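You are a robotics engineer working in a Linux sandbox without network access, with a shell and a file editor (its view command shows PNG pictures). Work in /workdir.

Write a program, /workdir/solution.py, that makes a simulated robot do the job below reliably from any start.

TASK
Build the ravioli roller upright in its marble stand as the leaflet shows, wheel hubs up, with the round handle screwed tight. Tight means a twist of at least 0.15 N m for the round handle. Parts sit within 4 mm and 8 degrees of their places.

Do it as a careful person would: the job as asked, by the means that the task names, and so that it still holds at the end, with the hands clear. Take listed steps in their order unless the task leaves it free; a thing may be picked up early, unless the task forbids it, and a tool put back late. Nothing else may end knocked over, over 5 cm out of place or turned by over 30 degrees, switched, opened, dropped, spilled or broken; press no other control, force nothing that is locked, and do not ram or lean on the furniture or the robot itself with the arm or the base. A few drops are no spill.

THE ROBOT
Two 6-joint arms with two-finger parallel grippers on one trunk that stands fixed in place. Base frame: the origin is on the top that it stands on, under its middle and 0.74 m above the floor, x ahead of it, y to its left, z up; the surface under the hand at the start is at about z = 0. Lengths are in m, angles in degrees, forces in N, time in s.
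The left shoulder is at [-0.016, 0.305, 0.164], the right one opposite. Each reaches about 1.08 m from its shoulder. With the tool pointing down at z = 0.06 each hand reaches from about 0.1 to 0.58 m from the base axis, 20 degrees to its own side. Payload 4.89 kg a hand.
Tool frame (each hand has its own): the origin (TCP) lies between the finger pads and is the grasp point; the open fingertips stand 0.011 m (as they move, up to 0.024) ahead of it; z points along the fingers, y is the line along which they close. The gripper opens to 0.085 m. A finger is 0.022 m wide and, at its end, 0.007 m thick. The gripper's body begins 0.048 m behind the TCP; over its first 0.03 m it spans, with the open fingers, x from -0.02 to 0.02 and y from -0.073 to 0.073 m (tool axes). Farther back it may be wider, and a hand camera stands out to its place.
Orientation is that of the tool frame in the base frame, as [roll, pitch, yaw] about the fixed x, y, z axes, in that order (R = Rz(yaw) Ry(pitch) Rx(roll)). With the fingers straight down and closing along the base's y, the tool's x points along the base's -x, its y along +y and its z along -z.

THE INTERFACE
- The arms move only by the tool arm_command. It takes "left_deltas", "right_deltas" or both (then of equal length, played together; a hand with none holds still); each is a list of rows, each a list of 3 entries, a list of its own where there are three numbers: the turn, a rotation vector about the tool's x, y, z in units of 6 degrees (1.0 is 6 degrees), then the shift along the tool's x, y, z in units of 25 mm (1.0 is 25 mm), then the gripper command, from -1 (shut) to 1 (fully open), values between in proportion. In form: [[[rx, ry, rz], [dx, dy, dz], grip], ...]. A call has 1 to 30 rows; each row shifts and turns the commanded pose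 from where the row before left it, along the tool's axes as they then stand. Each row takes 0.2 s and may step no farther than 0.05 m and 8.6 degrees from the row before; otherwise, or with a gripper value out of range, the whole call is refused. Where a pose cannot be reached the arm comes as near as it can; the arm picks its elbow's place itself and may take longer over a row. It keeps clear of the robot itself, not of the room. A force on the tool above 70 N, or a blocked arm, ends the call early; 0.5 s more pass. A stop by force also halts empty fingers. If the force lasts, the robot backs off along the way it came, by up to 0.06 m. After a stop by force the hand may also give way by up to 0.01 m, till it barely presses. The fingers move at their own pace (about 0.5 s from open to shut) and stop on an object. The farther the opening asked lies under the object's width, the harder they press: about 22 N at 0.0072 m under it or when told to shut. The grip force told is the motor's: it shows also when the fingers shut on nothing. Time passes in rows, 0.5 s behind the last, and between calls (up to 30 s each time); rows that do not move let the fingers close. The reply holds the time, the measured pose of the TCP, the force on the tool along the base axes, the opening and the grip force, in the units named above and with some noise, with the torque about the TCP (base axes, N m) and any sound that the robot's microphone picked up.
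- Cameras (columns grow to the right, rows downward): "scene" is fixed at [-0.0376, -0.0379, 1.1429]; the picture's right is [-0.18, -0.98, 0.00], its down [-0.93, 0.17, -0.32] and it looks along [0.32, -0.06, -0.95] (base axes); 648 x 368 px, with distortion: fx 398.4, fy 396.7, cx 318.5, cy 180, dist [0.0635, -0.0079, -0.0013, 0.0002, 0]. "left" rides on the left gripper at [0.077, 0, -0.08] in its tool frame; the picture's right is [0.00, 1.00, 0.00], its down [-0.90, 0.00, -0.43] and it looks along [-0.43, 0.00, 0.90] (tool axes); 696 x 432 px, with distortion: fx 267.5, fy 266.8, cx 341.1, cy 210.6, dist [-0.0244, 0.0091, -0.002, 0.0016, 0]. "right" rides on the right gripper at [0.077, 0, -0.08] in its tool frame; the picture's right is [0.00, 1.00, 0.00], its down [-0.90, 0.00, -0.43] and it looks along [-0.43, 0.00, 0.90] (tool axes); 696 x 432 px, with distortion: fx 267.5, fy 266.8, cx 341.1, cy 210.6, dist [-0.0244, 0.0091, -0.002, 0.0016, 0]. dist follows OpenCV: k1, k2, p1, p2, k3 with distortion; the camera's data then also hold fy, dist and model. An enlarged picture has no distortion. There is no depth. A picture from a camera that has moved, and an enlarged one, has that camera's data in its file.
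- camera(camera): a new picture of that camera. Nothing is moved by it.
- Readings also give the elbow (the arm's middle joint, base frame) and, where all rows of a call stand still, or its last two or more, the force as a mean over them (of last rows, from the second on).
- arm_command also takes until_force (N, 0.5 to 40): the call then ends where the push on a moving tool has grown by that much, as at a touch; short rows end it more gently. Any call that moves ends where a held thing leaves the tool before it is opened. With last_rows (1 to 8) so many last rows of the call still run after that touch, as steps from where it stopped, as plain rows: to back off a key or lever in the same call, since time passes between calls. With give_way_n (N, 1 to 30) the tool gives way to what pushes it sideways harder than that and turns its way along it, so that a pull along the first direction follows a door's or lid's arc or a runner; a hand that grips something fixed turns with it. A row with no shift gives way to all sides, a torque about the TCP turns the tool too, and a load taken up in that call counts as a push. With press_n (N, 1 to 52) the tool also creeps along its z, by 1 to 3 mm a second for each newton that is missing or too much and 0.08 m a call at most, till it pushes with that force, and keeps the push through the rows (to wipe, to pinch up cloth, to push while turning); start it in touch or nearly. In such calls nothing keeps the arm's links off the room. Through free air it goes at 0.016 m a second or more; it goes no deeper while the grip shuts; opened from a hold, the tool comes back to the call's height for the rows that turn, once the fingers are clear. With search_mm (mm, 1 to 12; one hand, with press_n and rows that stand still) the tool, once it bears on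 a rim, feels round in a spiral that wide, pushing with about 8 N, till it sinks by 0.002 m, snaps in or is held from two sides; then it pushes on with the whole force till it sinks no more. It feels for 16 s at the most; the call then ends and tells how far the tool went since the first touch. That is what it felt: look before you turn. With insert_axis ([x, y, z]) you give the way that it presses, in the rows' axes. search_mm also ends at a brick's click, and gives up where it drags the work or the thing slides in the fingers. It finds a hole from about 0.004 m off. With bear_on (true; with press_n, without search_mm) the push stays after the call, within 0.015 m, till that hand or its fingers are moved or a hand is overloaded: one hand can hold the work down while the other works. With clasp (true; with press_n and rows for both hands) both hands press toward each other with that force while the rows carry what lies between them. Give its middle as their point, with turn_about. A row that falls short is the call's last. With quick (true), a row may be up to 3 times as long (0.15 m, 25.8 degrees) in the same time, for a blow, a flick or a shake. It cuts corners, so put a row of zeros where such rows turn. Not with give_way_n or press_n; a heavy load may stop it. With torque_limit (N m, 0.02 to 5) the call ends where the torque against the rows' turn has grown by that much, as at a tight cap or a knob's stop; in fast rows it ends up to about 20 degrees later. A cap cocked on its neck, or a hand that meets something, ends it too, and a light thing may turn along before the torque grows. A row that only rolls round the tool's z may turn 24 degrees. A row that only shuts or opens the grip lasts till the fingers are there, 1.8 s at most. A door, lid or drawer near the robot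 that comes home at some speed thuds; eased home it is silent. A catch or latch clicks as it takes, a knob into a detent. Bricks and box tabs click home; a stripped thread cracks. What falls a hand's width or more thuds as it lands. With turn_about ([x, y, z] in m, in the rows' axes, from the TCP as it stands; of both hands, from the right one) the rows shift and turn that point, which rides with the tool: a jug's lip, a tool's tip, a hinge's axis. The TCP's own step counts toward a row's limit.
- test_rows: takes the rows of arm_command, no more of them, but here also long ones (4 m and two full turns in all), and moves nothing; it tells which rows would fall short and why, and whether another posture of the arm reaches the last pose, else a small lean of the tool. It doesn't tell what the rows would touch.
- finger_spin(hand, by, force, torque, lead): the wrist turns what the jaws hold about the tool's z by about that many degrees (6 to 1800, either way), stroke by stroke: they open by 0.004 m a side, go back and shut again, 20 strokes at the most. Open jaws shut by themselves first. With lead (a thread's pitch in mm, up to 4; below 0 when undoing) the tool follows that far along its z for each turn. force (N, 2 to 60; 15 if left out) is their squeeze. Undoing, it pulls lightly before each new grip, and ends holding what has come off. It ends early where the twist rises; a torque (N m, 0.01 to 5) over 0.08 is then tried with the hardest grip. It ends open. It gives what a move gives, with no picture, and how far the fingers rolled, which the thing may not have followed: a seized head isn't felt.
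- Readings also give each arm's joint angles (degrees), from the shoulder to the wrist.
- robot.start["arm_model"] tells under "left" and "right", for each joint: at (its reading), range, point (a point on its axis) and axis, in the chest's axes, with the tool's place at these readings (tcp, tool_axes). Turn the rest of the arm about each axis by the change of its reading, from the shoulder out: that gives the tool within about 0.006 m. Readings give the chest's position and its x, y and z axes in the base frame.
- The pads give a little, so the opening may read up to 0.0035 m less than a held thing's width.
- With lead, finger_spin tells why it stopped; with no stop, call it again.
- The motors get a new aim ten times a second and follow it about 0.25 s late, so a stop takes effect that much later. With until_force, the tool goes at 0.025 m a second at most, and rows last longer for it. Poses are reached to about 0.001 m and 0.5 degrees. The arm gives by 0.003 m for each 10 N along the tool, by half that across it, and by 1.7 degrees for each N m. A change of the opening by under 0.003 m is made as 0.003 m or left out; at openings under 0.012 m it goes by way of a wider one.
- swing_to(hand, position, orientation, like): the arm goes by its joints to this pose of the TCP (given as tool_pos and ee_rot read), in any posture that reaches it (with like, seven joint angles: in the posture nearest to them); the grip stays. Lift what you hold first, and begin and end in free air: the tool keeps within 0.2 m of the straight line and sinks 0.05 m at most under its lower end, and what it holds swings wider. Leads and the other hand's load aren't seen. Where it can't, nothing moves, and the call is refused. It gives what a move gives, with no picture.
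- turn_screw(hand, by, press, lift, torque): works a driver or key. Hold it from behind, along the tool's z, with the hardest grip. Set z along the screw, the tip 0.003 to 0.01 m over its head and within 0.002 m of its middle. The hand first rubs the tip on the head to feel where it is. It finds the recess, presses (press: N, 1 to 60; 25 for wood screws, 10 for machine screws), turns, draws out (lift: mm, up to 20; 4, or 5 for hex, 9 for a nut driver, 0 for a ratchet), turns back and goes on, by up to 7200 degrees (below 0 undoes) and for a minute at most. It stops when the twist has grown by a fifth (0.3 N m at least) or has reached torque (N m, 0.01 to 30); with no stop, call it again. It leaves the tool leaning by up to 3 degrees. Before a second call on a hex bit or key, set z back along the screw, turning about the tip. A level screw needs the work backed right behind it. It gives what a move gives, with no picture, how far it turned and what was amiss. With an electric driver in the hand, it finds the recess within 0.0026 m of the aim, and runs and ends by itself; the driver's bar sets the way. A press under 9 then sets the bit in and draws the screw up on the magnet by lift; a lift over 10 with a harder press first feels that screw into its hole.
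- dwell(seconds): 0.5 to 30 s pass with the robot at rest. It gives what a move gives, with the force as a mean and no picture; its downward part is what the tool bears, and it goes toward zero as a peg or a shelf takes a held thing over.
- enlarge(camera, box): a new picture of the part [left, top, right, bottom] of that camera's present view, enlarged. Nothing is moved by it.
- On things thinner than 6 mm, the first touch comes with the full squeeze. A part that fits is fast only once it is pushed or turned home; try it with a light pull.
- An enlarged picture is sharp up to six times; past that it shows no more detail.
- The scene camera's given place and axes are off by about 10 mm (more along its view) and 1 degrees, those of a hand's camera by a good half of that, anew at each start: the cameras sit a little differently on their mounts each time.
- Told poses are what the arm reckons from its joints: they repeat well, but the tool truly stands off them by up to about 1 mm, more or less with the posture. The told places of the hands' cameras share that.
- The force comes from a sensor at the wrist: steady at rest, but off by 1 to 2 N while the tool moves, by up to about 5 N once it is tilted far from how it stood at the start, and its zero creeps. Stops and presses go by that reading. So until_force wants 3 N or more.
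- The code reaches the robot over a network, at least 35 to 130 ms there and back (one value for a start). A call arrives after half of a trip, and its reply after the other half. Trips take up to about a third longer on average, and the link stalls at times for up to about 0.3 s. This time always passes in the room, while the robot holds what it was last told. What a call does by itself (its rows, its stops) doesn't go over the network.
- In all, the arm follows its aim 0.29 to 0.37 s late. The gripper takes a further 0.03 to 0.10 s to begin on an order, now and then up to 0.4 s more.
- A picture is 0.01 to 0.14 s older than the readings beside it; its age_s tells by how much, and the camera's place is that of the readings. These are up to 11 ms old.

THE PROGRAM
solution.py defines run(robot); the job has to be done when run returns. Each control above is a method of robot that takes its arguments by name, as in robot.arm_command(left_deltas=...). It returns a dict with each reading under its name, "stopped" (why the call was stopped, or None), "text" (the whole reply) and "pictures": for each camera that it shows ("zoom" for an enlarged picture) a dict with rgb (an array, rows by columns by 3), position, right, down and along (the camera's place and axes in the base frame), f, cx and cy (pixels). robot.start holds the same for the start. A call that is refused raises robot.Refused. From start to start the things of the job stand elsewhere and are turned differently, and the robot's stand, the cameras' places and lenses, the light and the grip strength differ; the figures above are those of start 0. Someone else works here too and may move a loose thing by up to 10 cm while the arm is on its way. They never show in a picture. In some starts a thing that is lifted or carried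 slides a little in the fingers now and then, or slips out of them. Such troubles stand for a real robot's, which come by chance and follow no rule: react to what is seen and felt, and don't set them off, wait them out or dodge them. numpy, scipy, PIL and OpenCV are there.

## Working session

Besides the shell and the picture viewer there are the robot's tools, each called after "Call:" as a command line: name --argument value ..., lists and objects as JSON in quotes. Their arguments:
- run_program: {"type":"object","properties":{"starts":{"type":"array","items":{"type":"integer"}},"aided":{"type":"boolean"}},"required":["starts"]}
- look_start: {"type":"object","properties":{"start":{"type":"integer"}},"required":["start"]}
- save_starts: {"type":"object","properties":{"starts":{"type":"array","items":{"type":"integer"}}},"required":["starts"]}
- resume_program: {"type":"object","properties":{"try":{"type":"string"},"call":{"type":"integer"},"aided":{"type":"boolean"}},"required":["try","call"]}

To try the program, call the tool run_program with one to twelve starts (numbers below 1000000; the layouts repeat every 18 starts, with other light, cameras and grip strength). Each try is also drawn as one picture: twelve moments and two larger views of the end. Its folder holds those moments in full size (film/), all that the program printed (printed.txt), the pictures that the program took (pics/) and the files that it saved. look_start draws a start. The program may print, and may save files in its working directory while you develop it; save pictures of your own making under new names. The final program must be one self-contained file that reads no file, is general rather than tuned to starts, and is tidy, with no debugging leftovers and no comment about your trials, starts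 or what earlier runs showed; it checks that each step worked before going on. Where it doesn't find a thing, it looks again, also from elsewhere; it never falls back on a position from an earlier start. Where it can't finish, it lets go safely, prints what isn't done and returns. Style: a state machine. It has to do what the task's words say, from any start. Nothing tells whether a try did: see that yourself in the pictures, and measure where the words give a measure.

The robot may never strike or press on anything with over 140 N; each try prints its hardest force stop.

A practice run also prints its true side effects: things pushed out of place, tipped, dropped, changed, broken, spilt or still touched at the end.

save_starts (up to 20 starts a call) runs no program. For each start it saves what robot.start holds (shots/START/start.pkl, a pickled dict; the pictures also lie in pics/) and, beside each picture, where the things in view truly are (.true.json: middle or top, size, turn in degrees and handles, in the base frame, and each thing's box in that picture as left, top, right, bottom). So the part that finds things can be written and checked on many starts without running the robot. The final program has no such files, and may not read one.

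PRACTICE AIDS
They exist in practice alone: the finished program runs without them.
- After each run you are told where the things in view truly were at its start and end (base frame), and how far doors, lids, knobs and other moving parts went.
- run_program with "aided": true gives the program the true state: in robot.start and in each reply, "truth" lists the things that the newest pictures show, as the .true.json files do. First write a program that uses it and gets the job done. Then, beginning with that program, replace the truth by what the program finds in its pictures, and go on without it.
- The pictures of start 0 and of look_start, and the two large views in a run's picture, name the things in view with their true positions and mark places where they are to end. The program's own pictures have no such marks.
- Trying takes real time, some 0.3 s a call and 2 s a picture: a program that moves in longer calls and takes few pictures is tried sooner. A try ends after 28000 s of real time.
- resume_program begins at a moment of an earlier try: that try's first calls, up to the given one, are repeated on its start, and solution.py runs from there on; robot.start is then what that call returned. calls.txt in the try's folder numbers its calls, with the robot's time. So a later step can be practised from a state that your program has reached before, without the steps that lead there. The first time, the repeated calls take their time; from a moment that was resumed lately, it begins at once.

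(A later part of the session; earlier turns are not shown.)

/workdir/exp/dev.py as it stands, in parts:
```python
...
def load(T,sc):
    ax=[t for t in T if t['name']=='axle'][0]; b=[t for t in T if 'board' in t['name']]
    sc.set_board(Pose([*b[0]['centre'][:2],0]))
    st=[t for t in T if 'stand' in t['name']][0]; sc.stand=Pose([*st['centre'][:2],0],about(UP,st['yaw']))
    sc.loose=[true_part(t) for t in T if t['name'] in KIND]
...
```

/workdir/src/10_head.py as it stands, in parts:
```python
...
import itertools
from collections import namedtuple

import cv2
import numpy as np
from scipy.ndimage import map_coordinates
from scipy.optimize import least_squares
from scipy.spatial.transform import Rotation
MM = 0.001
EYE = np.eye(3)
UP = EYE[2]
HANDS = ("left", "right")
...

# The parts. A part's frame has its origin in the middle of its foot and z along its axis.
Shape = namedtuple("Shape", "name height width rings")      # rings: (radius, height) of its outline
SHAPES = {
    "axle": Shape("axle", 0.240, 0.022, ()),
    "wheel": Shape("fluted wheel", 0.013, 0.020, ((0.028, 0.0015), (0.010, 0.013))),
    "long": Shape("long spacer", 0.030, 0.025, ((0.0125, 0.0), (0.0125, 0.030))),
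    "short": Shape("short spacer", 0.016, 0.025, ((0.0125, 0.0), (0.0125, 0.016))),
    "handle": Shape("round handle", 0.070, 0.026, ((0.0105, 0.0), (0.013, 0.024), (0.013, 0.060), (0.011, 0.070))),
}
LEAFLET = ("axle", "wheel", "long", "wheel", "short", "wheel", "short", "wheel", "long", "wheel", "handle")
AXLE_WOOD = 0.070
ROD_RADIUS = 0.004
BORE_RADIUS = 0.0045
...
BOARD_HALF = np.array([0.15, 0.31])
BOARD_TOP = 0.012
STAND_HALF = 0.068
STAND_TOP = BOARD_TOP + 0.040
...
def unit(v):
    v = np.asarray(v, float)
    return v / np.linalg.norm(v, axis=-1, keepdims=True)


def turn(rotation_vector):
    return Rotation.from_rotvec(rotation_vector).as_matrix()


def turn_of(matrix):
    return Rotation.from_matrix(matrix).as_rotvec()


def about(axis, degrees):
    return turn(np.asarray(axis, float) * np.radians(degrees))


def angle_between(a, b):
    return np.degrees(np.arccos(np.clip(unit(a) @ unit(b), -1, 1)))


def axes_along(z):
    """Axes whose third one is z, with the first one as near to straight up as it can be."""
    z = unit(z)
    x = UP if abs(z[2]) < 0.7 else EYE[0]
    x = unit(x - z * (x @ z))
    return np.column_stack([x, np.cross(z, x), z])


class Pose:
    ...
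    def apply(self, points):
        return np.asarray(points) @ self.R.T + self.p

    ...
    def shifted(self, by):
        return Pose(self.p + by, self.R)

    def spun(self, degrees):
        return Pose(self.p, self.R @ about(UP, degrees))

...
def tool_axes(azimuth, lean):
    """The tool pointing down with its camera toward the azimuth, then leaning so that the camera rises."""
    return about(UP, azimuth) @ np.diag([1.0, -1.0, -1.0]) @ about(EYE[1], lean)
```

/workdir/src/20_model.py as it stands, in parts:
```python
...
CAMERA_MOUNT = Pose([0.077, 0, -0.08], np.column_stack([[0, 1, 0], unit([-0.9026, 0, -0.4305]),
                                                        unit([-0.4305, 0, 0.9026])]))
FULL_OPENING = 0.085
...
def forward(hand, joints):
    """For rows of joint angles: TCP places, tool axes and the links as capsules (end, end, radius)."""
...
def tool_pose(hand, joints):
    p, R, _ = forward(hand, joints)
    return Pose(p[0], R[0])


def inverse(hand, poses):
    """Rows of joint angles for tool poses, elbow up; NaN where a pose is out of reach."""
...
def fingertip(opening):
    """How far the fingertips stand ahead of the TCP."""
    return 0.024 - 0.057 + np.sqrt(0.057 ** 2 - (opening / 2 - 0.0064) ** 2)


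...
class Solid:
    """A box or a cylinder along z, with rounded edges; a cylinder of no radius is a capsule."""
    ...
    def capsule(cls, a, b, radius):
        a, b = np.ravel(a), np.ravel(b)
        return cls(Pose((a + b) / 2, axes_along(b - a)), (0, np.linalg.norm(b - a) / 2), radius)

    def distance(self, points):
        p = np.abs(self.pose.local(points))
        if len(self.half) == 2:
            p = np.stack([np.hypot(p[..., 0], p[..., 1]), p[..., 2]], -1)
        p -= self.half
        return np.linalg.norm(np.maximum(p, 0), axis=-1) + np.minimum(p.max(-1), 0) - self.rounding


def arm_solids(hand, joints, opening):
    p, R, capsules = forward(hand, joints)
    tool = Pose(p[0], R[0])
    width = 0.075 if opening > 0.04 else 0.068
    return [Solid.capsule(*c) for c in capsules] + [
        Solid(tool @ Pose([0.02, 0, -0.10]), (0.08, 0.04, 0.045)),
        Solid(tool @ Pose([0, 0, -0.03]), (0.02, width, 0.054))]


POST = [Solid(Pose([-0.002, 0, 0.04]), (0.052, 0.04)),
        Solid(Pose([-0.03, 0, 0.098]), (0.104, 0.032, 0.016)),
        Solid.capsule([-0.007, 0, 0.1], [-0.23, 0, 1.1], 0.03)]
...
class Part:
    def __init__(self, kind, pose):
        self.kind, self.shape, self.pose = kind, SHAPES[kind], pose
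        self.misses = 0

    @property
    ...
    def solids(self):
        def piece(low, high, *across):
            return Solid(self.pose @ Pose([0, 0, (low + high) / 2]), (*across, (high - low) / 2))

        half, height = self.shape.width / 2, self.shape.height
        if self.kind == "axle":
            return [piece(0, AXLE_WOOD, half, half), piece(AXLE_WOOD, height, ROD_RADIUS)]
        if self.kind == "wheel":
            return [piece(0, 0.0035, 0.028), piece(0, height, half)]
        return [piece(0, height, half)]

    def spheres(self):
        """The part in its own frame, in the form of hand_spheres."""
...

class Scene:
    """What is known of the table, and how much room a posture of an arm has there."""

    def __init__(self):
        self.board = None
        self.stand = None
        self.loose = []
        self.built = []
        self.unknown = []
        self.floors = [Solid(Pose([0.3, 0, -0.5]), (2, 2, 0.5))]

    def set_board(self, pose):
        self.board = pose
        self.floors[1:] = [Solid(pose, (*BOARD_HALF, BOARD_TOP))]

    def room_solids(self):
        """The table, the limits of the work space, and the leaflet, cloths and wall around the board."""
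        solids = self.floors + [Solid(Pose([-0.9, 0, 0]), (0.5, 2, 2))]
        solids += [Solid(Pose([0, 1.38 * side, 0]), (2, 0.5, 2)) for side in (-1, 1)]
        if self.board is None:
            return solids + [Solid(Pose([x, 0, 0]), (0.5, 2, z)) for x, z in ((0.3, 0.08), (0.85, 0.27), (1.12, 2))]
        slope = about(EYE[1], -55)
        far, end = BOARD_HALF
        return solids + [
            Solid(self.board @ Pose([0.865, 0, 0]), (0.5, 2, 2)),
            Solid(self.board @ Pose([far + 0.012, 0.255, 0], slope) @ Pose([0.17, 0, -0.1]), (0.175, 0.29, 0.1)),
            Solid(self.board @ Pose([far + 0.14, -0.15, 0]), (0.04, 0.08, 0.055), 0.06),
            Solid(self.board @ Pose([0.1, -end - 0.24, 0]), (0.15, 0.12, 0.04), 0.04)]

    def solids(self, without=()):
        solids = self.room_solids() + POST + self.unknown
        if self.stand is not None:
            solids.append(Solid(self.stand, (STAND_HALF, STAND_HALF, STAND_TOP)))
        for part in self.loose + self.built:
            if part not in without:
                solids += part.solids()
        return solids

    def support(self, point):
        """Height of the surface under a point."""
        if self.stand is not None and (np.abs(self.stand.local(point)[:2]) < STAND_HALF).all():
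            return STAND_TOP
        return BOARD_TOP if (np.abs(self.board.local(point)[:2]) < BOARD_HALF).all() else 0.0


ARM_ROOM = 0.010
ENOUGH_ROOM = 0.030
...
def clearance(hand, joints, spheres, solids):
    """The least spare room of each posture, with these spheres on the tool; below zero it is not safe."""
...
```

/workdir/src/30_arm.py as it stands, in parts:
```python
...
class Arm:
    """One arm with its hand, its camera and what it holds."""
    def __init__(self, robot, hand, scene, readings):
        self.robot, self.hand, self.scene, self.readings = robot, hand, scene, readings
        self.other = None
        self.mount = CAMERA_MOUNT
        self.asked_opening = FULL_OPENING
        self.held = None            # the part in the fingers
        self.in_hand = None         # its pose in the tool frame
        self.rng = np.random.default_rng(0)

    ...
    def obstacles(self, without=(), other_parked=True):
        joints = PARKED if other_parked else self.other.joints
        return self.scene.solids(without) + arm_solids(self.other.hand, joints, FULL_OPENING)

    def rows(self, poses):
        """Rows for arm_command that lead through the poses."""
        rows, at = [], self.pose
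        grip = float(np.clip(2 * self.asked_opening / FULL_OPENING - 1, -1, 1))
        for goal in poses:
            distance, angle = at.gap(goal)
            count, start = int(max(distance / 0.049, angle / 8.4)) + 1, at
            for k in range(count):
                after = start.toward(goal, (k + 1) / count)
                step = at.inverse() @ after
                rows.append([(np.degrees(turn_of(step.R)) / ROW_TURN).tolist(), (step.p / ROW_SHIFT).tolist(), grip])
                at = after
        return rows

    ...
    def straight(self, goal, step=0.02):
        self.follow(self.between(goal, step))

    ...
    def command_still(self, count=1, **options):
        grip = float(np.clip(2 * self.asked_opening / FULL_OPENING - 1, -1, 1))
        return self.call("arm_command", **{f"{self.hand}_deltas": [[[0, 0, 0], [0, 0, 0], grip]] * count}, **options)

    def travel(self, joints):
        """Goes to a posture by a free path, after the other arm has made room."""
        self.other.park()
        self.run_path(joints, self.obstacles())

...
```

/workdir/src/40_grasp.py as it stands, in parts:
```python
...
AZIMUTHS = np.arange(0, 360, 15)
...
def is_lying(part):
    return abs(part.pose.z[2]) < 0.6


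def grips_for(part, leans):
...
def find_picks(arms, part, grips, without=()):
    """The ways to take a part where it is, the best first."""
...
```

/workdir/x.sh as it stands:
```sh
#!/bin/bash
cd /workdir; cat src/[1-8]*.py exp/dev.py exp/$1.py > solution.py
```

View /workdir/v/a.png

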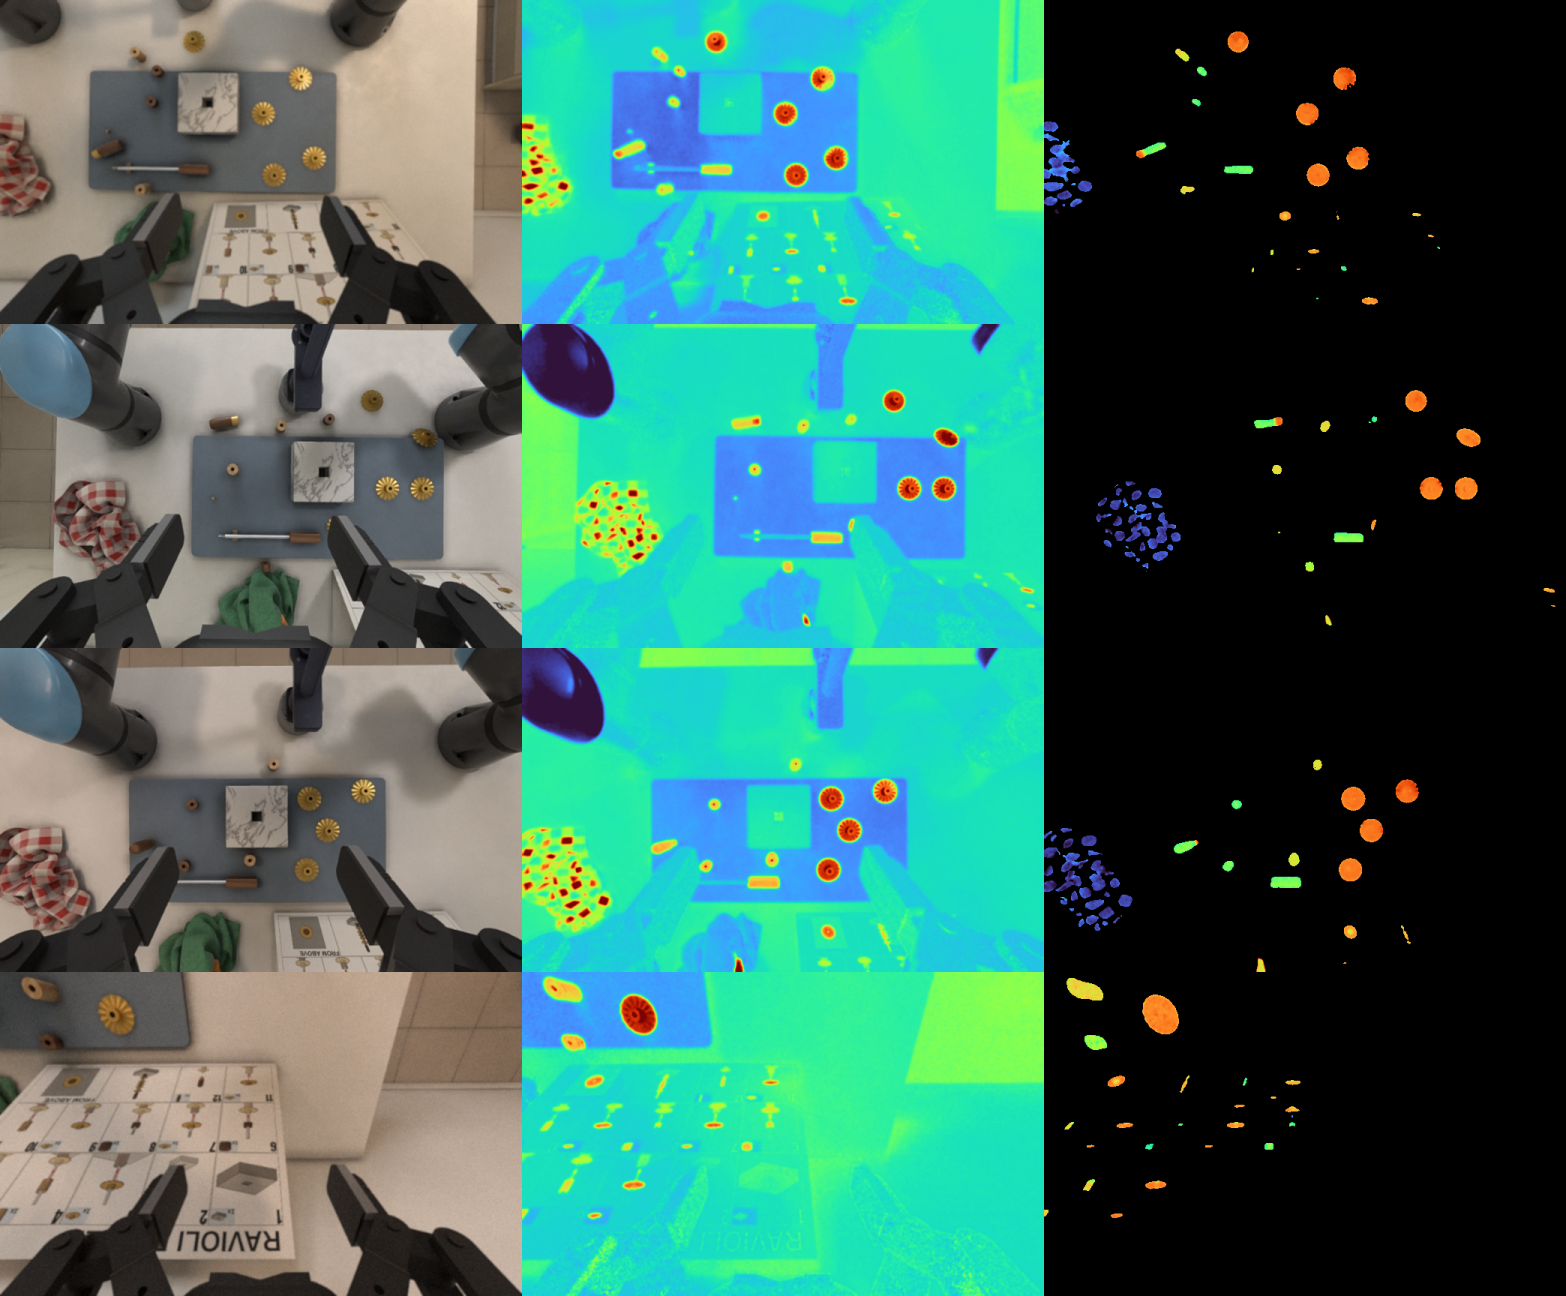

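```bash
cd /workdir && python3 - <<'E'
import pickle
for r in ('004_start12','005_start9'):
    L=pickle.load(open(f'runs/{r}/log.pkl','rb')); print(r,[(i,l.get('tag')) for i,l in enumerate(L)]); print(L[0].keys())
E
cat runs/011_start13/pics/013_zoom.json; ls runs/004_start12 | head -30 | tr '\n' ' '
```

```text
004_start12 [(0, 'survey'), (1, 'axle'), (2, 'axle'), (3, 'tip'), (4, 'tip'), (5, 'foot'), (6, 'stand'), (7, 'socket'), (8, 'socket'), (9, 'wheel'), (10, 'wheel'), (11, 'wheel'), (12, 'side'), (13, 'short'), (14, 'long'), (15, 'post'), (16, 'post'), (17, 'hand'), (18, 'other')]
dict_keys(['position', 'right', 'down', 'along', 'f', 'cx', 'cy', 'fy', 'dist', 'model', 'age_s', 'rgb', 'tag', 'cam', 'state'])
005_start9 [(0, 'other'), (1, 'other'), (2, 'other'), (3, 'other'), (4, 'other'), (5, 'other'), (6, 'other'), (7, 'other'), (8, 'cal'), (9, 'cal'), (10, 'cal'), (11, 'cal'), (12, 'cal'), (13, 'cal'), (14, 'cal'), (15, 'cal'), (16, 'cal'), (17, 'cal'), (18, 'cal'), (19, 'cal'), (20, 'cal'), (21, 'cal')]
dict_keys(['position', 'right', 'down', 'along', 'f', 'cx', 'cy', 'age_s', 'rgb', 'tag', 'cam', 'state'])
{"position": [0.4006, -0.2713, 0.1363], "right": [-1.0, 0.0008, -0.0012], "down": [-0.0005, 0.5933, 0.8051], "along": [0.0014, 0.8051, -0.5933], "f": 962.6, "cx": 344.9, "cy": 276.9, "age_s": 0.053}calls.txt film film.png log.pkl p00_survey.png p01_axle.png p02_axle.png p03_tip.png p04_tip.png p05_foot.png p06_stand.png p07_socket.png p08_socket.png p09_wheel.png p10_wheel.png p11_wheel.png p12_side.png p13_short.png p14_long.png p15_post.png p16_post.png p17_hand.png p18_other.png pics printed.txt solution.py 
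```

```bash
cd /workdir && python3 - <<'E'
import re
s=open('src/10_head.py').read()
a=s.index("# The parts. A part's frame"); b=s.index("LEAFLET =")
s=s[:a]+'''# The parts. A part's frame has its origin in the middle of its foot and z along its axis.
Shape = namedtuple("Shape", "name height width hue")
SHAPES = {
    "axle": Shape("axle", 0.240, 0.022, 0.47),
    "wheel": Shape("fluted wheel", 0.013, 0.020, 0.78),
    "long": Shape("long spacer", 0.030, 0.025, 0.62),
    "short": Shape("short spacer", 0.016, 0.025, 0.47),
    "handle": Shape("round handle", 0.070, 0.026, 0.47),
}
'''+s[b:]
s=s.replace("AXLE_WOOD = 0.070\n","AXLE_WOOD = 0.072\nWHEEL_RADIUS = 0.028\n")
s=s.replace("from collections import namedtuple\n","from collections import namedtuple\nfrom functools import cached_property\n").replace("from scipy.ndimage import map_coordinates\n","")
open('src/10_head.py','w').write(s)

s=open('src/20_model.py').read()
s=s.replace('''

def arm_solids(hand, joints, opening):
    p, R, capsules = forward(hand, joints)
    tool = Pose(p[0], R[0])
    width = 0.075 if opening > 0.04 else 0.068
    return [Solid.capsule(*c) for c in capsules] + [
        Solid(tool @ Pose([0.02, 0, -0.10]), (0.08, 0.04, 0.045)),
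        Solid(tool @ Pose([0, 0, -0.03]), (0.02, width, 0.054))]
''','''
    def hides(self, points, eye, margin):
        """Which points lie behind the solid, made smaller by the margin, as seen from the eye."""
        start = self.pose.local(points)
        way = self.pose.local(eye) - start + 1e-12
        half = self.half + self.rounding - margin
        if len(half) == 3:
            ends = (np.array([-half, half])[:, None] - start) / way
        else:
            square, lead = (way[:, :2] ** 2).sum(1), (start * way)[:, :2].sum(1)
            root = np.sqrt(np.maximum(lead ** 2 - square * ((start[:, :2] ** 2).sum(1) - half[0] ** 2), 0))
            ends = np.array([np.column_stack([(side * root - lead) / square, (side * half[1] - start[:, 2]) / way[:, 2]])
                             for side in (-1, 1)])
        return np.maximum(ends.min(0).max(1), 0) < np.minimum(ends.max(0).min(1), 1)


def link_solids(hand, joints):
    return [Solid.capsule(*capsule) for capsule in forward(hand, joints)[2]]


def arm_solids(hand, joints):
    tool = tool_pose(hand, joints)
    return link_solids(hand, joints) + [Solid(tool @ Pose([0.02, 0, -0.10]), (0.08, 0.04, 0.045)),
                                        Solid(tool @ Pose([0, 0, -0.03]), (0.02, 0.075, 0.054))]


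def gripper_solids(tool, opening):
    """The gripper as its own camera sees it, a little larger than it is."""
    half, tip = opening / 2 / MM, fingertip(opening) / MM
    bars = [((half + 3.5, tip + 2), (half + 3.5, tip - 40), 13, 5.5),
            ((half + 10, tip - 4), (half + 14, tip - 50), 15, 9),
            ((half + 7, tip - 38), (13, -67), 21, 7),
            ((half + 22, tip - 42), (64, -68), 16, 12),
            ((20, -48), (20, -100), 24, 24)]
    solids = []
    for (a, b, width, thickness), side in itertools.product(bars, (-1, 1)):
        a, b = (np.array([0, y * side, z]) * MM for y, z in (a, b))
        along = unit(b - a)
        solids.append(Solid(tool @ Pose((a + b) / 2, np.column_stack([EYE[0], np.cross(along, EYE[0]), along])),
                            (width * MM, thickness * MM, np.linalg.norm(b - a) / 2)))
    return solids
''')
a=s.index("class Scene:"); b=s.index("ARM_ROOM = ")
s=s[:a]+'''class Scene:
    """What is known of the things on the table."""

    def __init__(self):
        self.board = None
        self.stand = None
        self.surveyed = False
        self.loose = []
        self.built = []
        self.clutter = []
        self.floors = [Solid(Pose([0.3, 0, -0.5]), (2, 2, 0.5))]

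    def set_board(self, pose):
        self.board = pose
        self.floors[1:] = [Solid(pose, (*BOARD_HALF, BOARD_TOP))]

    def zones(self):
        """Where the arms keep out: beyond the work space, and around the wall, the leaflet and the cloths."""
        zones = [Solid(Pose([-0.9, 0, 0]), (0.5, 2, 2))]
        zones += [Solid(Pose([0, 1.38 * side, 0]), (2, 0.5, 2)) for side in (-1, 1)]
        if self.board is None:
            return zones + [Solid(Pose([x, 0, 0]), (0.5, 2, z)) for x, z in ((0.85, 0.27), (1.12, 2))]
        slope = about(EYE[1], -55)
        far, end = BOARD_HALF
        return zones + [
            Solid(self.board @ Pose([0.865, 0, 0]), (0.5, 2, 2)),
            Solid(self.board @ Pose([far + 0.012, 0.255, 0], slope) @ Pose([0.17, 0, -0.1]), (0.175, 0.29, 0.1)),
            Solid(self.board @ Pose([far + 0.14, -0.15, 0]), (0.04, 0.08, 0.055), 0.06),
            Solid(self.board @ Pose([0.1, -end - 0.24, 0]), (0.15, 0.12, 0.04), 0.04)]

    def things(self, without=()):
        solids = list(POST)
        if self.stand is not None and self.stand not in without:
            solids.append(Solid(self.stand, (STAND_HALF, STAND_HALF, STAND_TOP)))
        for part in self.loose + self.built:
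            if part not in without:
                solids += part.solids()
        return solids

    def solids(self, without=()):
        unseen = [] if self.surveyed else [Solid(Pose(), (2, 2, 0.09))]
        return self.floors + self.zones() + self.things(without) + self.clutter + unseen

    def support(self, points):
        """Height of the surface under points."""
        on_board = (np.abs(self.board.local(points)[..., :2]) < BOARD_HALF).all(-1)
        on_stand = (np.abs(self.stand.local(points)[..., :2]) < STAND_HALF).all(-1)
        return np.maximum(on_board * BOARD_TOP, on_stand * STAND_TOP)


'''+s[b:]
s=s.replace("0.0035, 0.028)","0.0035, WHEEL_RADIUS)").replace("        self.misses = 0\n","")
open('src/20_model.py','w').write(s)
E
cat > src/25_view.py <<'E'
# ---------------------------------------------------------------- pictures

FAINT = 0.07        # the contrast at which an edge counts half


class View:
    """An undistorted picture, the place of its camera and the solids that may hide things in it."""

    def __init__(self, picture, tool, mount, white, screens):
        self.rgb, self.focal, self.centre = picture["rgb"], picture["f"], np.array([picture["cx"], picture["cy"]])
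        self.tool, self.camera, self.white, self.screens = tool, tool @ mount, white, screens
        self.size = np.array(self.rgb.shape[1::-1])
        self.smoothed = {}

    def project(self, points):
        local = self.camera.local(points)
        return local[..., :2] / np.maximum(local[..., 2:], MM) * self.focal + self.centre

    def rays(self, pixels):
        flat = (np.asarray(pixels, float) - self.centre) / self.focal
        return np.concatenate([flat, np.ones_like(flat[..., :1])], -1) @ self.camera.R.T

    def on_level(self, pixels, height):
        rays = self.rays(pixels)
        return self.camera.p + rays * (height - self.camera.p[2]) / np.minimum(rays[..., 2:], -MM)

    def pixel_size(self, point):
        return max(self.camera.local(point)[2], 0.01) / self.focal

    def shows(self, points):
        pixels = self.project(points)
        shown = ((pixels > 3) & (pixels < self.size - 4)).all(1)
        low, high = np.minimum(points.min(0), self.camera.p), np.maximum(points.max(0), self.camera.p)
        for solid in self.screens:
            if (solid.pose.p + solid.reach > low).all() and (solid.pose.p - solid.reach < high).all():
                shown &= ~solid.hides(points, self.camera.p, MM)
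        return shown

    def sample(self, image, points):
        """The image's values where a two-dimensional array of points shows."""
        pixels = self.project(points).astype(np.float32)
        return cv2.remap(image, pixels[..., 0], pixels[..., 1], cv2.INTER_LINEAR, borderMode=cv2.BORDER_REPLICATE)

    def cover(self, points, grown=0.0):
        """Mask of the convex outline of the points, grown by so many pixels."""
        mask = np.zeros(self.rgb.shape[:2], np.uint8)
        hull = cv2.convexHull(np.clip(self.project(points), -4000, 4000).round().astype(np.int32))
        cv2.fillConvexPoly(mask, hull, 1)
        cv2.polylines(mask, [hull], True, 1, int(2 * grown) + 1)
        return mask > 0

    def balanced(self, blur):
        return (cv2.GaussianBlur(self.rgb.astype(np.float32), (0, 0), blur) + 6) / self.white

    @cached_property
    def colours(self):
        """Warmth (red over blue: high on wood and brass) and hue (0 on red, 1 on yellow)."""
        red, green, blue = cv2.split(np.log(self.balanced(1.0)))
        return red - blue, (green - blue) / np.maximum(red - blue, 0.1)

    def tones(self, blur):
        """Brightness and two colour ratios, scaled so that their steps are contrasts."""
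        blur = 2 ** (round(2 * np.log2(max(blur, 1.0))) / 2)
        if blur not in self.smoothed:
            red, green, blue = cv2.split(self.balanced(blur))
            light = (red + green + blue) / 3
            total = light + 0.08
            tones = cv2.merge([np.sqrt(total) * 2.5, 1.5 * (red - blue) / total, (2 * green - red - blue) / total])
            self.smoothed[blur] = tones * 2.5 * blur
        return self.smoothed[blur]

    def edge_field(self, blur):
        """Strength (0 to 1) and doubled direction of the edge at each pixel, as complex numbers."""
        key = ("field", round(2 * np.log2(max(blur, 1.0))))
        if key not in self.smoothed:
            tones = self.tones(blur)
            slope = (cv2.Sobel(tones, -1, 1, 0) + 1j * cv2.Sobel(tones, -1, 0, 1)) / 8
            field = (slope ** 2).sum(2) / ((np.abs(slope) ** 2).sum(2) + FAINT ** 2)
            field[[0, -1]] = field[:, [0, -1]] = 0
            self.smoothed[key] = field.astype(np.complex64)
        return self.smoothed[key]


def white_of(rgb):
    """The colour of the brightest large things in a picture: the table, the marble and the paper."""
    smooth = cv2.GaussianBlur(rgb.astype(np.float32), (0, 0), 2) + 6
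    bright = smooth.min(2)
    return np.median(smooth[bright >= np.percentile(bright, 70)], 0)


# ---------------------------------------------------------------- the outlines of things

# bodies: corner points of convex pieces; creases: other edges; solids: what hides the figure's own edges
Figure = namedtuple("Figure", "bodies creases solids spacing")


def ring(radius, height):
    angles = np.linspace(0, 2 * np.pi, 49)
    return np.column_stack([radius * np.cos(angles), radius * np.sin(angles), 0 * angles + height])


def turned(*profile):
    return np.vstack([ring(radius * MM, height * MM) for radius, height in profile])


def rectangle(half_x, half_y, height, rounding=0.0):
    angles = np.radians([90 * corner + part for corner in range(4) for part in (1, 30, 60, 89)] + [1])
    x, y = np.cos(angles), np.sin(angles)
    return np.column_stack([np.sign(x) * (half_x - rounding) + rounding * x,
                            np.sign(y) * (half_y - rounding) + rounding * y, 0 * x + height])


def part_figure(kind):
    shape, solids = SHAPES[kind], Part(kind, Pose()).solids()
    half, height = shape.width / 2, shape.height
    if kind == "axle":
        wood = [rectangle(half - inset, half - inset, z, 0.002) for inset, z in
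                ((MM, 0), (0, MM), (0, AXLE_WOOD - 0.003), (0.002, AXLE_WOOD))]
        rod = np.vstack([ring(ROD_RADIUS, AXLE_WOOD), ring(ROD_RADIUS, height - MM)])
        return Figure([np.vstack(wood), rod], [], solids, 0.003)
    if kind == "handle":
        body = turned((10.5, 0), (10.5, 12), (13, 30), (13, 62), (12, 67), (9, 70))
        return Figure([body], [ring(0.0105, 0.012)], [Solid(Pose([0, 0, 0.035]), (0.0105, 0.035))], 0.002)
    rings = [ring(radius, z) for radius in (half, BORE_RADIUS) for z in (0, height)]
    if kind == "wheel":
        return Figure([np.vstack([ring(WHEEL_RADIUS, 0.0018), rings[1]])], rings[1:], solids, 0.0015)
    return Figure([np.vstack(rings[:2])], rings, solids, 0.0015)


FIGURES = {kind: part_figure(kind) for kind in SHAPES}
TIP_FIGURE = Figure([turned((4, -1.35), (4, -6))], [ring(0.00265, 0), ring(ROD_RADIUS, -0.00135)], [], 0.0005)
SOCKET_FIGURE = Figure([], [rectangle(0.0125, 0.0125, STAND_TOP)], [], 0.0012)
STAND_FIGURE = Figure([], [rectangle(STAND_HALF, STAND_HALF, STAND_TOP - MM)] + SOCKET_FIGURE.creases, [], 0.006)
BOARD_FIGURE = Figure([], [rectangle(*BOARD_HALF, BOARD_TOP - MM, 0.012)], [], 0.015)


def visible_edges(view, figure, pose):
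    """Points on the edges that the view should show of a figure, and the directions across these edges."""
    eye = pose.local(view.camera.p)
    lines = list(figure.creases)
    for body in figure.bodies:
        local = view.camera.local(pose.apply(body))
        hull = cv2.convexHull((local[:, :2] / np.maximum(local[:, 2:], MM)).astype(np.float32), returnPoints=False)
        lines.append(body[np.append(hull, hull[0])])
    points, tangents = [], []
    for line in lines:
        steps = np.diff(line, axis=0)
        ends = np.cumsum(np.linalg.norm(steps, axis=1))
        marks = np.arange(figure.spacing / 2, ends[-1], figure.spacing)
        piece = np.searchsorted(ends, marks)
        tangents.append(unit(steps[piece]))
        points.append(line[piece + 1] - tangents[-1] * (ends[piece] - marks)[:, None])
    points, tangents = np.vstack(points), np.vstack(tangents)
    across = np.cross(unit(points - eye), tangents)
    shown = (np.linalg.norm(across, axis=1) > 0.25) & view.shows(pose.apply(points))
    for solid in figure.solids:
        shown &= ~solid.hides(points, eye, 0.3 * MM)
    return pose.apply(points[shown]), unit(across[shown]) @ pose.R.T


def edge_scores(views, figure, pose, shifts, blur):
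    """How well the pictures show the figure's edges, from 0 to 1, for each shift of the pose."""
    total, count = np.zeros(len(shifts)), 10
    for view in views:
        points, across = visible_edges(view, figure, pose)
        if not len(points):
            continue
        tangents = np.cross(unit(points - view.camera.p), across)
        normals = (view.project(points + tangents * 0.1 * MM) - view.project(points)) @ [1j, -1]
        field = view.edge_field(blur / view.pixel_size(points.mean(0)))
        x, y, z = (view.camera.local(points).T.astype(np.float32)[:, None]
                   + (shifts @ view.camera.R).T.astype(np.float32)[:, :, None])
        scale = view.focal / np.maximum(z, MM)
        columns, rows = (np.clip(v * scale + np.float32(middle + 0.5), 0, size - 1).astype(np.int32)
                         for v, middle, size in zip((x, y), view.centre, view.size))
        total += (field[rows, columns] @ (np.conj(normals) / np.abs(normals)).astype(np.complex64) ** 2).real
        count += len(points)
    return total / count


def grid(reach, step, axes=EYE[:2]):
    marks = np.arange(-int(reach / step), int(reach / step) + 1) * step
    flat = np.stack(np.meshgrid(marks, marks), -1).reshape(-1, 2)
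    return flat[np.linalg.norm(flat, axis=1) <= reach] @ axes


def search(views, figure, poses, shifts, blur):
    """Each pose shifted to where it fits best, the best first."""
    scores = [edge_scores(views, figure, pose, shifts, blur) for pose in poses]
    order = sorted(range(len(poses)), key=lambda k: -scores[k].max())
    return [poses[k].shifted(shifts[scores[k].argmax()]) for k in order]


def edge_gaps(view, points, across, reach):
    """How far across each point the nearest clear edge lies, and how far it can be trusted."""
    pixel = view.pixel_size(points.mean(0))
    reach = max(reach, 3.5 * pixel)
    marks = np.linspace(-reach, reach, 41)
    profiles = view.sample(view.tones(reach / pixel / 7), points[:, None] + across[:, None] * marks[:, None])
    contrast = np.linalg.norm(profiles[:, 4:] - profiles[:, :-4], axis=2) * pixel / (marks[4] - marks[0])
    before, here, after = contrast[:, :-2], contrast[:, 1:-1], contrast[:, 2:]
    marks = marks[3:-3]
    trust = (here > before) * (here >= after) * here ** 2 / (here ** 2 + FAINT ** 2)
    best = np.arange(len(points)), (trust * here ** 0.3 * np.exp(-1.5 * (marks / reach) ** 2)).argmax(1)
    between = (after - before)[best] / np.maximum(2 * (2 * here - before - after)[best], 1e-9)
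    return marks[best[1]] + np.clip(between, -1, 1) * (marks[1] - marks[0]), trust[best], reach


def refine(views, figure, pose, pivot, leeway, reach, axes=EYE):
    """Moves a figure onto the edges in the pictures.

    leeway tells how far it is likely to be off: three shifts along the axes (mm) and three turns
    about them (degrees), through the pivot.
    """
    spread = np.concatenate([np.multiply(leeway[:3], MM), np.radians(leeway[3:])])
    twist = np.zeros(6)

    def moved():
        turning = turn(axes @ twist[3:])
        return Pose(pivot + axes @ twist[:3] + turning @ (pose.p - pivot), turning @ pose.R)

    for share in (1, 0.7, 0.45, 0.3, 0.2, 0.2):
        rows = []
        for view in views:
            points, across = visible_edges(view, figure, moved())
            if len(points):
                gaps, trust, used = edge_gaps(view, points, across, max(reach * share, 0.6 * MM))
                lever = np.cross(points - pivot - axes @ twist[:3], across)
                rows.append(np.column_stack([across @ axes, lever @ axes, gaps, trust, 0 * gaps + used / 4]))
        if not rows:
            break
        rows = np.vstack(rows)
        effect, (gaps, trust, scatter) = rows[:, :6], rows[:, 6:].T
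        step = np.zeros(6)
        for softness in (4, 2, 1, 1):
            weights = trust / (1 + ((gaps - effect @ step) / (softness * scatter)) ** 2) ** 2
            weighted = effect.T * weights / scatter ** 2 * 25 / len(gaps)
            step = np.linalg.solve(weighted @ effect + np.diag(spread ** -2), weighted @ gaps - twist / spread ** 2)
        twist += step
    return moved()


def edge_score(views, figure, pose):
    return edge_scores(views, figure, pose, np.zeros((1, 3)), 0.2 * MM)[0]


E
python3 - <<'E'
s=open('/workdir/src/30_arm.py').read()
s=s.replace("arm_solids(self.other.hand, joints, FULL_OPENING)","arm_solids(self.other.hand, joints)")
s=s.replace('''        self.mount = CAMERA_MOUNT
''','''        self.mount = CAMERA_MOUNT
        self.calibrated = False
        self.lens = robot.start["pictures"][hand]
        self.white = white_of(self.lens["rgb"])
''')
s=s.replace('''    def rows(self, poses):''','''    def look(self, point=None, radius=None, without=()):
        """A view of all that the camera sees, or of what lies within a radius of a point."""
        size = np.array(self.lens["rgb"].shape[1::-1])
        low, high = np.zeros(2), size
        if point is not None:
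            whole = View(self.lens, self.pose, self.mount, self.white, [])
            pixels = whole.project(Pose(point, axes_along(point - whole.camera.p)).apply(ring(radius, 0)))
            low, high = np.clip(pixels.min(0), 0, size - 60), np.clip(pixels.max(0), 60, size)
        picture = self.robot.enlarge(camera=self.hand, box=[int(v) for v in (*low, *high)])["pictures"]["zoom"]
        screens = (gripper_solids(self.pose, self.opening) + link_solids(self.hand, self.joints)
                   + arm_solids(self.other.hand, self.other.joints) + self.scene.things(without))
        if self.held is not None and self.held not in without:
            screens += Part(self.held.kind, self.pose @ self.in_hand).solids()
        return View(picture, self.pose, self.mount, self.white, screens)

    def rows(self, poses):''')
open('/workdir/src/30_arm.py','w').write(s)
E
cat > src/50_find.py <<'E'
# ---------------------------------------------------------------- finding the board and the stand

FLAT = (10, 10, 0.01, 0.01, 0.01, 10)       # leeway of a thing that can only slide and spin on its support


def looking_down(point, height, azimuth, lean=25.5):
    """The tool pose that has the camera at this height straight over a point."""
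    R = tool_axes(azimuth, lean)
    return Pose(np.array([point[0], point[1], height]) - R @ CAMERA_MOUNT.p, R)


def find_board(view):
    """The board is the largest bluish patch."""
    warmth = cv2.medianBlur(view.colours[0], 5)
    light = view.balanced(2).mean(2)
    level = view.on_level(np.stack(np.meshgrid(*map(np.arange, view.size // 4)), -1) * 4, BOARD_TOP)
    blue = ((warmth < -0.16) & (light > 0.15) & (light < 0.75))[::4, ::4][:len(level), :level.shape[1]]
    blue &= view.shows(level.reshape(-1, 3)).reshape(blue.shape)
    count, labels, stats, _ = cv2.connectedComponentsWithStats(cv2.erode(blue.astype(np.uint8), None))
    if count < 2:
        return None
    patch = level[labels == 1 + stats[1:, cv2.CC_STAT_AREA].argmax()]
    middle, (length, width), degrees = cv2.minAreaRect(patch[:, :2].astype(np.float32))
    degrees = (degrees + (90 if length > width else 0) + 90) % 180 - 90
    poses = [Pose([*middle, 0], about(UP, degrees + extra)) for extra in range(-6, 7, 2)]
    board = search([view], BOARD_FIGURE, poses, grid(0.08, 0.005), 0.004)[0]
    board = refine([view], BOARD_FIGURE, board, board.p, FLAT, 0.012)
    return board if edge_score([view], BOARD_FIGURE, board) > 0.45 else None


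def find_stand(view, board):
    shifts = grid(0.31, 0.004)
    shifts = shifts[(np.abs(shifts[:, :2]) < BOARD_HALF - 0.02).all(1)] @ board.R.T
    fits = search([view], STAND_FIGURE, [board.spun(degrees) for degrees in range(0, 90, 5)], shifts, 0.003)
    stand = refine([view], STAND_FIGURE, fits[0], fits[0].p, FLAT, 0.008)
    return stand if edge_score([view], STAND_FIGURE, stand) > 0.45 else None


# ---------------------------------------------------------------- calibrating a camera

def calibration_postures(arm):
    """Six postures that see the marble from all the sides that the arm can reach."""
    postures = []
    for lean, height in ((50, 0.25), (15, 0.28)):
        poses = []
        for number, azimuth in enumerate(AZIMUTHS):
            aside = about(UP, azimuth) @ ([0, 0, 0] if lean > 30 else [-0.03, 0.07 * (-1) ** (number // 2), 0])
            poses.append(looking_down(arm.scene.stand.p + aside, height, azimuth, lean))
        joints = inverse(arm.hand, poses)
        joints = joints[clearance(arm.hand, joints, arm.spheres(), arm.obstacles()) > 0.015]
        if len(joints) >= 3:
            joints = joints[np.argsort(joints[:, 5] * (1 if postures else -1))]
            postures += list(joints[[len(joints) // 8, len(joints) // 2, -1 - len(joints) // 8]])
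    return postures


def marble_marks(view, stand):
    """Marks in the marble's pattern: their places, their rays in the camera's axes and their descriptions."""
    step, half = 0.0003, 205
    cells = np.stack(np.meshgrid(*[np.arange(-half, half + 1)] * 2), -1) * step
    points = stand.apply(np.dstack([cells, np.full(cells.shape[:2], STAND_TOP)]))
    light = np.log(view.sample(view.balanced(1.0).mean(2), points))
    pattern = np.clip(128 + 300 * (light - cv2.GaussianBlur(light, (0, 0), 20)), 0, 255).astype(np.uint8)
    usable = view.shows(points.reshape(-1, 3)).reshape(light.shape) & (np.abs(cells).max(2) > 0.018)
    keys, descriptions = cv2.SIFT_create(600).detectAndCompute(
        pattern, cv2.erode(usable.astype(np.uint8), None, iterations=12))
    places = stand.apply(np.array([[*(np.array(key.pt) - half) * step, STAND_TOP] for key in keys]).reshape(-1, 3))
    return places, view.camera.local(places), descriptions


def fit_mount(views, stand, mount):
    """The camera's place on the hand that makes the marble's marks agree in all views, or None."""
    marks = [marble_marks(view, stand) for view in views]
    pairs = []
    for (a, first), (b, second) in itertools.combinations(zip(views, marks), 2):
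        if len(first[0]) and len(second[0]):
            matches = cv2.BFMatcher(crossCheck=True).match(first[2], second[2])
            i, j = np.array([(match.queryIdx, match.trainIdx) for match in matches]).T
            near = np.linalg.norm(first[0][i] - second[0][j], axis=1) < 0.02
            if near.sum() >= 12:
                pairs.append(((a.tool, first[1][i[near]]), (b.tool, second[1][j[near]])))
    if len(pairs) < 5:
        return None

    def mounted(change):
        return mount @ Pose(change[:3] * 0.004, turn(change[3:6] * 0.012))

    def misfits(change):
        for pair in pairs:
            places = []
            for tool, rays in pair:
                camera = tool @ mounted(change)
                rays = rays @ camera.R.T
                places.append(camera.p + rays * (STAND_TOP + change[6] * 0.0005 - camera.p[2]) / rays[:, 2:])
            yield (places[0] - places[1])[:, :2] / MM

    change = np.zeros(7)
    for tolerance in (3.0, 1.5, 0.6):
        weights = [1 / (1 + (np.linalg.norm(gaps - np.median(gaps, 0), axis=1) / tolerance) ** 2) / len(gaps) ** 0.5
                   for gaps in misfits(change)]
        change = least_squares(lambda x: np.concatenate(
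            [x] + [(gaps * weight[:, None]).ravel() * 4 for gaps, weight in zip(misfits(x), weights)]), change).x
    left = [np.median(np.linalg.norm(gaps, axis=1)) for gaps in misfits(change)]
    return mounted(change) if max(left) < 2.5 else None


# ---------------------------------------------------------------- finding the parts

def resting_axes(kind):
    """The ways in which a part may be turned where it lies."""
    def tipped(tilt, step, span=360):
        return [about(UP, azimuth) @ about(EYE[1], tilt) for azimuth in range(0, span, step)]

    if kind == "wheel":
        return [EYE] + tipped(21, 45)
    if kind == "axle":
        return tipped(90, 5)
    if kind == "handle":
        return [EYE] + tipped(90, 12)
    return [EYE] + tipped(90, 15, 180)


def rested(part, eye, scene):
    """The part levelled if it is nearly so, and slid along the line of sight till it touches its support."""
    axis, middle = part.pose.z, part.middle
    level = next((way for way in (UP, -UP, unit(axis * [1, 1, 0] + 1e-9)) if angle_between(axis, way) < 5), None)
    R = part.pose.R if level is None else axes_along(level)
    pose = Pose(middle - R[:, 2] * np.linalg.norm(middle - part.pose.p), R)
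    points = pose.apply(FIGURES[part.kind].bodies[0])
    lowest = points[points[:, 2].argmin()]
    rise = scene.support(lowest if level is None else middle) - lowest[2] + (part.kind == "wheel") * 0.0018
    return Part(part.kind, pose.shifted((eye - middle) / (eye - middle)[2] * rise)), level is not None


def fit_part(view, part, scene):
    figure = FIGURES[part.kind]
    for reach in (0.005, 0.003, 0.0015):
        if reach < 0.005:
            part, level = rested(part, view.camera.p, scene)
        free = reach > 0.002 or not level
        leeway = (10, 10, 2, 8, 8, 10) if free else FLAT
        part = Part(part.kind, refine([view], figure, part.pose, part.middle, leeway, reach))
    return part


def likeness(view, part, others):
    """How well the picture agrees with a part in edges, outline and colour, up to about 2."""
    warmth, hue = view.colours
    warm = np.clip((warmth - 0.1) / 0.2, 0, 1)
    body = part.pose.apply(FIGURES[part.kind].bodies[0])
    inside = view.cover(body)
    around = view.cover(body, 0.003 / view.pixel_size(part.middle)) & ~inside & ~others
    if (warm[inside] > 0.5).sum() < 20:
        return 0.0
    off_hue = abs(np.median(hue[inside & (warm > 0.5)]) - part.shape.hue)
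    return (edge_score([view], FIGURES[part.kind], part.pose) + warm[inside].mean()
            - warm[around].sum() / (around.sum() + 1) - 3 * max(off_hue - 0.05, 0))


def explained(view, parts, grown):
    mask = np.zeros(view.rgb.shape[:2], bool)
    for part in parts:
        if view.camera.local(part.middle)[2] > 0.03:
            mask |= view.cover(part.pose.apply(FIGURES[part.kind].bodies[0]), grown / view.pixel_size(part.middle) + 2)
    return mask


def identify(view, point, scene, others):
    """The part that shows where the point does, or None."""
    eye, fits = view.camera.p, []
    for kind in SHAPES:
        guesses = []
        for R in resting_axes(kind):
            centred = Pose(point - R @ Part(kind, Pose()).middle, R)
            guesses.append(rested(Part(kind, centred), eye, scene)[0].pose)
        reach = 0.012 if kind in ("long", "short") else 0.027
        for pose in search([view], FIGURES[kind], guesses, grid(reach, 0.0015), 0.001)[:3]:
            fits.append(fit_part(view, Part(kind, pose), scene))
    mask = explained(view, others, MM)
    scores = [likeness(view, part, mask) * (part.solids()[0].distance(point) < 0.02) for part in fits]
    return fits[np.argmax(scores)] if max(scores) > 1.2 else None


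def warm_spots(view, scene):
    """Points on the warm patches that no known thing accounts for, the largest patches first."""
    warmth, hue = view.colours
    shade = cv2.medianBlur(np.clip(warmth * 128 + 128, 0, 255).astype(np.uint8), 61) / 128 - 1
    warm = (warmth > np.clip(shade + 0.22, 0.1, 0.4)) & (hue > 0.3)
    warm = cv2.morphologyEx(warm.astype(np.uint8), cv2.MORPH_CLOSE, None, iterations=2)
    contours, _ = cv2.findContours(warm, cv2.RETR_EXTERNAL, cv2.CHAIN_APPROX_SIMPLE)
    warm = cv2.fillPoly(warm, contours, 1) & ~explained(view, scene.loose + scene.built, 0.003)
    depth = cv2.distanceTransform(warm.astype(np.uint8), cv2.DIST_L2, 5)
    count, labels = cv2.connectedComponents(warm.astype(np.uint8))
    spots = []
    for label in range(1, count):
        rows, columns = np.nonzero(labels == label)
        deep = depth[rows, columns]
        core = np.column_stack([columns, rows])[deep > 0.7 * deep.max()]
        pixel = core[np.linalg.norm(core - core.mean(0), axis=1).argmin()]
        point = view.on_level(pixel, 0.01 + scene.support(view.on_level(pixel, 0.02)))
        radius = deep.max() * view.pixel_size(point)
        clear = min(solid.distance(point) for solid in scene.zones() + scene.clutter) > 0
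        if 0.004 < radius < 0.05 and clear and np.hypot(*point[:2]) < 0.8 and view.shows(point[None] + UP * 0.003)[0]:
            spots.append((radius, point))
    return [point for _, point in sorted(spots, key=lambda spot: -spot[0])]


E
cat > exp/dev.py <<'E'


# ======== development helpers
import pickle, time, os, copyreg, sys
KIND={s.name:k for k,s in SHAPES.items()}
def _view_state(self):
    d={k:v for k,v in self.__dict__.items() if k not in ('smoothed','colours','rgb')}; d['png']=cv2.imencode('.png',self.rgb)[1]; return d
def _view_set(self,d):
    self.__dict__.update(d); self.rgb=cv2.imdecode(d['png'],1); self.smoothed={}
View.__getstate__=_view_state; View.__setstate__=_view_set
def plain(x):
    if isinstance(x,(Pose,Part,Solid,Scene)): return ('@',type(x).__name__,plain(x.__dict__))
    if isinstance(x,View): return ('@','View',plain(_view_state(x)))
    if isinstance(x,Shape): return ('@','Shape',x.name)
    if isinstance(x,dict): return {k:plain(v) for k,v in x.items()}
    if isinstance(x,(list,tuple)): return [plain(v) for v in x]
    return x
def unplain(x):
    if isinstance(x,tuple):
        if x[1]=='Shape': return SHAPES[KIND[x[2]]]
        o=object.__new__(globals()[x[1]]); d=unplain(x[2])
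        if x[1]=='View': _view_set(o,d)
        else: o.__dict__.update(d)
        return o
    if isinstance(x,dict): return {k:unplain(v) for k,v in x.items()}
    if isinstance(x,list): return [unplain(v) for v in x]
    return x
TRUTH=[]; NLOG=[0]
def recorded(name):
    f=globals()[name]
    def g(*a):
        before=plain(a); t=time.process_time(); r=f(*a); NLOG[0]+=1; os.makedirs('rec',exist_ok=True)
        pickle.dump(dict(args=before,result=plain(r),truth=list(TRUTH),cpu=time.process_time()-t),open(f'rec/{NLOG[0]:03d}_{name}.pkl','wb')); return r
    globals()[name]=g
def replay(fn):
    d=pickle.load(open(fn,'rb')); return unplain(d['args']),unplain(d['result']),d['truth']
def tap(robot):
    f=robot.enlarge
    def g(**k):
        r=f(**k); TRUTH[:]=r.get('truth') or []; return r
    robot.enlarge=g
def true_of(part,T=None):
    T=[t for t in (TRUTH if T is None else T) if t['name'] in KIND]
    c=part.pose.apply([0,0,part.shape.height/2])
    if not T: return 'no truth'
    t=min(T,key=lambda t:np.linalg.norm(np.array(t['centre'])-c)); tilt=angle_between(part.pose.z,UP)
    return '%s%s err %s tilt %.0f/%s'%(part.kind,'' if KIND[t['name']]==part.kind else ' WRONG '+t['name'],((c-t['centre'])/MM).round(1).tolist(),tilt,t['tilt'])
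def draw(view,items,crop=None):
    im=np.ascontiguousarray(np.clip(view.rgb[:,:,::-1]*(170/view.white.max()),0,255).astype(np.uint8))
    for fig,pose in items:
        for u,v in view.project(visible_edges(view,fig,pose)[0]): cv2.circle(im,(int(u*16),int(v*16)),16,(0,255,0),-1,cv2.LINE_AA,4)
    return im
def montage(ims,cols,scale,labels=None,out='/workdir/v/a.png'):
    h=max(i.shape[0] for i in ims); w=max(i.shape[1] for i in ims); W,H=int(w*scale),int(h*scale)
    M=np.zeros((H*-(-len(ims)//cols),W*cols,3),np.uint8)
    for k,i in enumerate(ims):
        i=cv2.resize(i,None,fx=scale,fy=scale,interpolation=cv2.INTER_AREA)[:H,:W].copy()
        if labels: cv2.putText(i,str(labels[k]),(2,11),0,.38,(0,255,255),1,cv2.LINE_AA)
        M[k//cols*H:k//cols*H+i.shape[0],k%cols*W:k%cols*W+i.shape[1]]=i
    cv2.imwrite(out,M)
def make(robot):
    sc=Scene(); rd=dict(robot.start); A={h:Arm(robot,h,sc,rd) for h in HANDS}
    A['left'].other,A['right'].other=A['right'],A['left']
    return sc,A
def begin(A):
    for a in A.values():
        p=a.pose; a.straight(Pose([p.p[0],p.p[1],.40],p.R),.04); a.straight(Pose([min(p.p[0],.48),p.p[1],.40],p.R),.04)
E
cat > exp/e9.py <<'E'
def run(robot):
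    tap(robot)
    for n in ('find_board','find_stand','fit_mount','identify','warm_spots'): recorded(n)
    sc,A=make(robot); begin(A); a=A['left']
    a.travel(inverse('left',[looking_down([.42,.1],.5,180)])[0]); a.command_still(); v=a.look(); a.white=v.white=white_of(v.rgb)
    b=find_board(v); sc.set_board(b); sc.stand=find_stand(v,b)
    for t in TRUTH:
        if 'board' in t['name']: print('board',(b.p-t['centre'])[:2].round(4),np.degrees(turn_of(b.R)[2]).round(1))
        if 'stand' in t['name']: ts=t; print('stand',(sc.stand.p-t['centre'])[:2].round(4),(np.degrees(turn_of(sc.stand.R)[2])-t['yaw']+45)%90-45)
    for a in A.values():
        views=[]
        for q in calibration_postures(a):
            a.travel(q); a.command_still(); views.append(a.look(sc.stand.p+UP*STAND_TOP,.085,[sc.stand]))
        m=fit_mount(views,sc.stand,a.mount); d=CAMERA_MOUNT.inverse()@m; a.mount=m
        for v in views: v.camera=v.tool@m
        sc.stand=refine(views,STAND_FIGURE,sc.stand,sc.stand.p,FLAT,.008)
        print(a.hand,len(views),(d.p/MM).round(1),np.degrees(turn_of(d.R)).round(2),'stand',((sc.stand.p-ts['centre'])[:2]/MM).round(1),round((np.degrees(turn_of(sc.stand.R)[2])-ts['yaw']+45)%90-45,1))
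    for h,P in (('right',[.42,-.16]),('right',[.22,.1]),('left',[.42,.16]),('left',[.22,-.1])):
        a=A[h]; a.travel(inverse(h,[looking_down(P,.5,180)])[0]); a.command_still(); v=a.look(); a.white=v.white=white_of(v.rgb)
        for P in warm_spots(v,sc):
            p=identify(a.look(P,.06),P,sc,sc.loose)
            if p: sc.loose.append(p)
            print(h,true_of(p) if p else ('none',P.round(3)))
    sc.surveyed=True
    for p in sc.loose:
        pk=find_picks(list(A.values()),p,grips_for(p,(0,53,90) if p.kind=='handle' else (62,90) if p.kind=='axle' else (53,90 if is_lying(p) else 0)))
        if not pk: print('no pick',p.kind); continue
        a=pk[0].arm; a.travel(pk[0].joints); a.command_still()
        q=identify(a.look(p.middle,.05,[p]),p.middle,sc,[o for o in sc.loose if o is not p]); print('close',a.hand,true_of(q) if q else None)
E
./x.sh e9; python3 -c "import solution"
```

```text
(no output)
```

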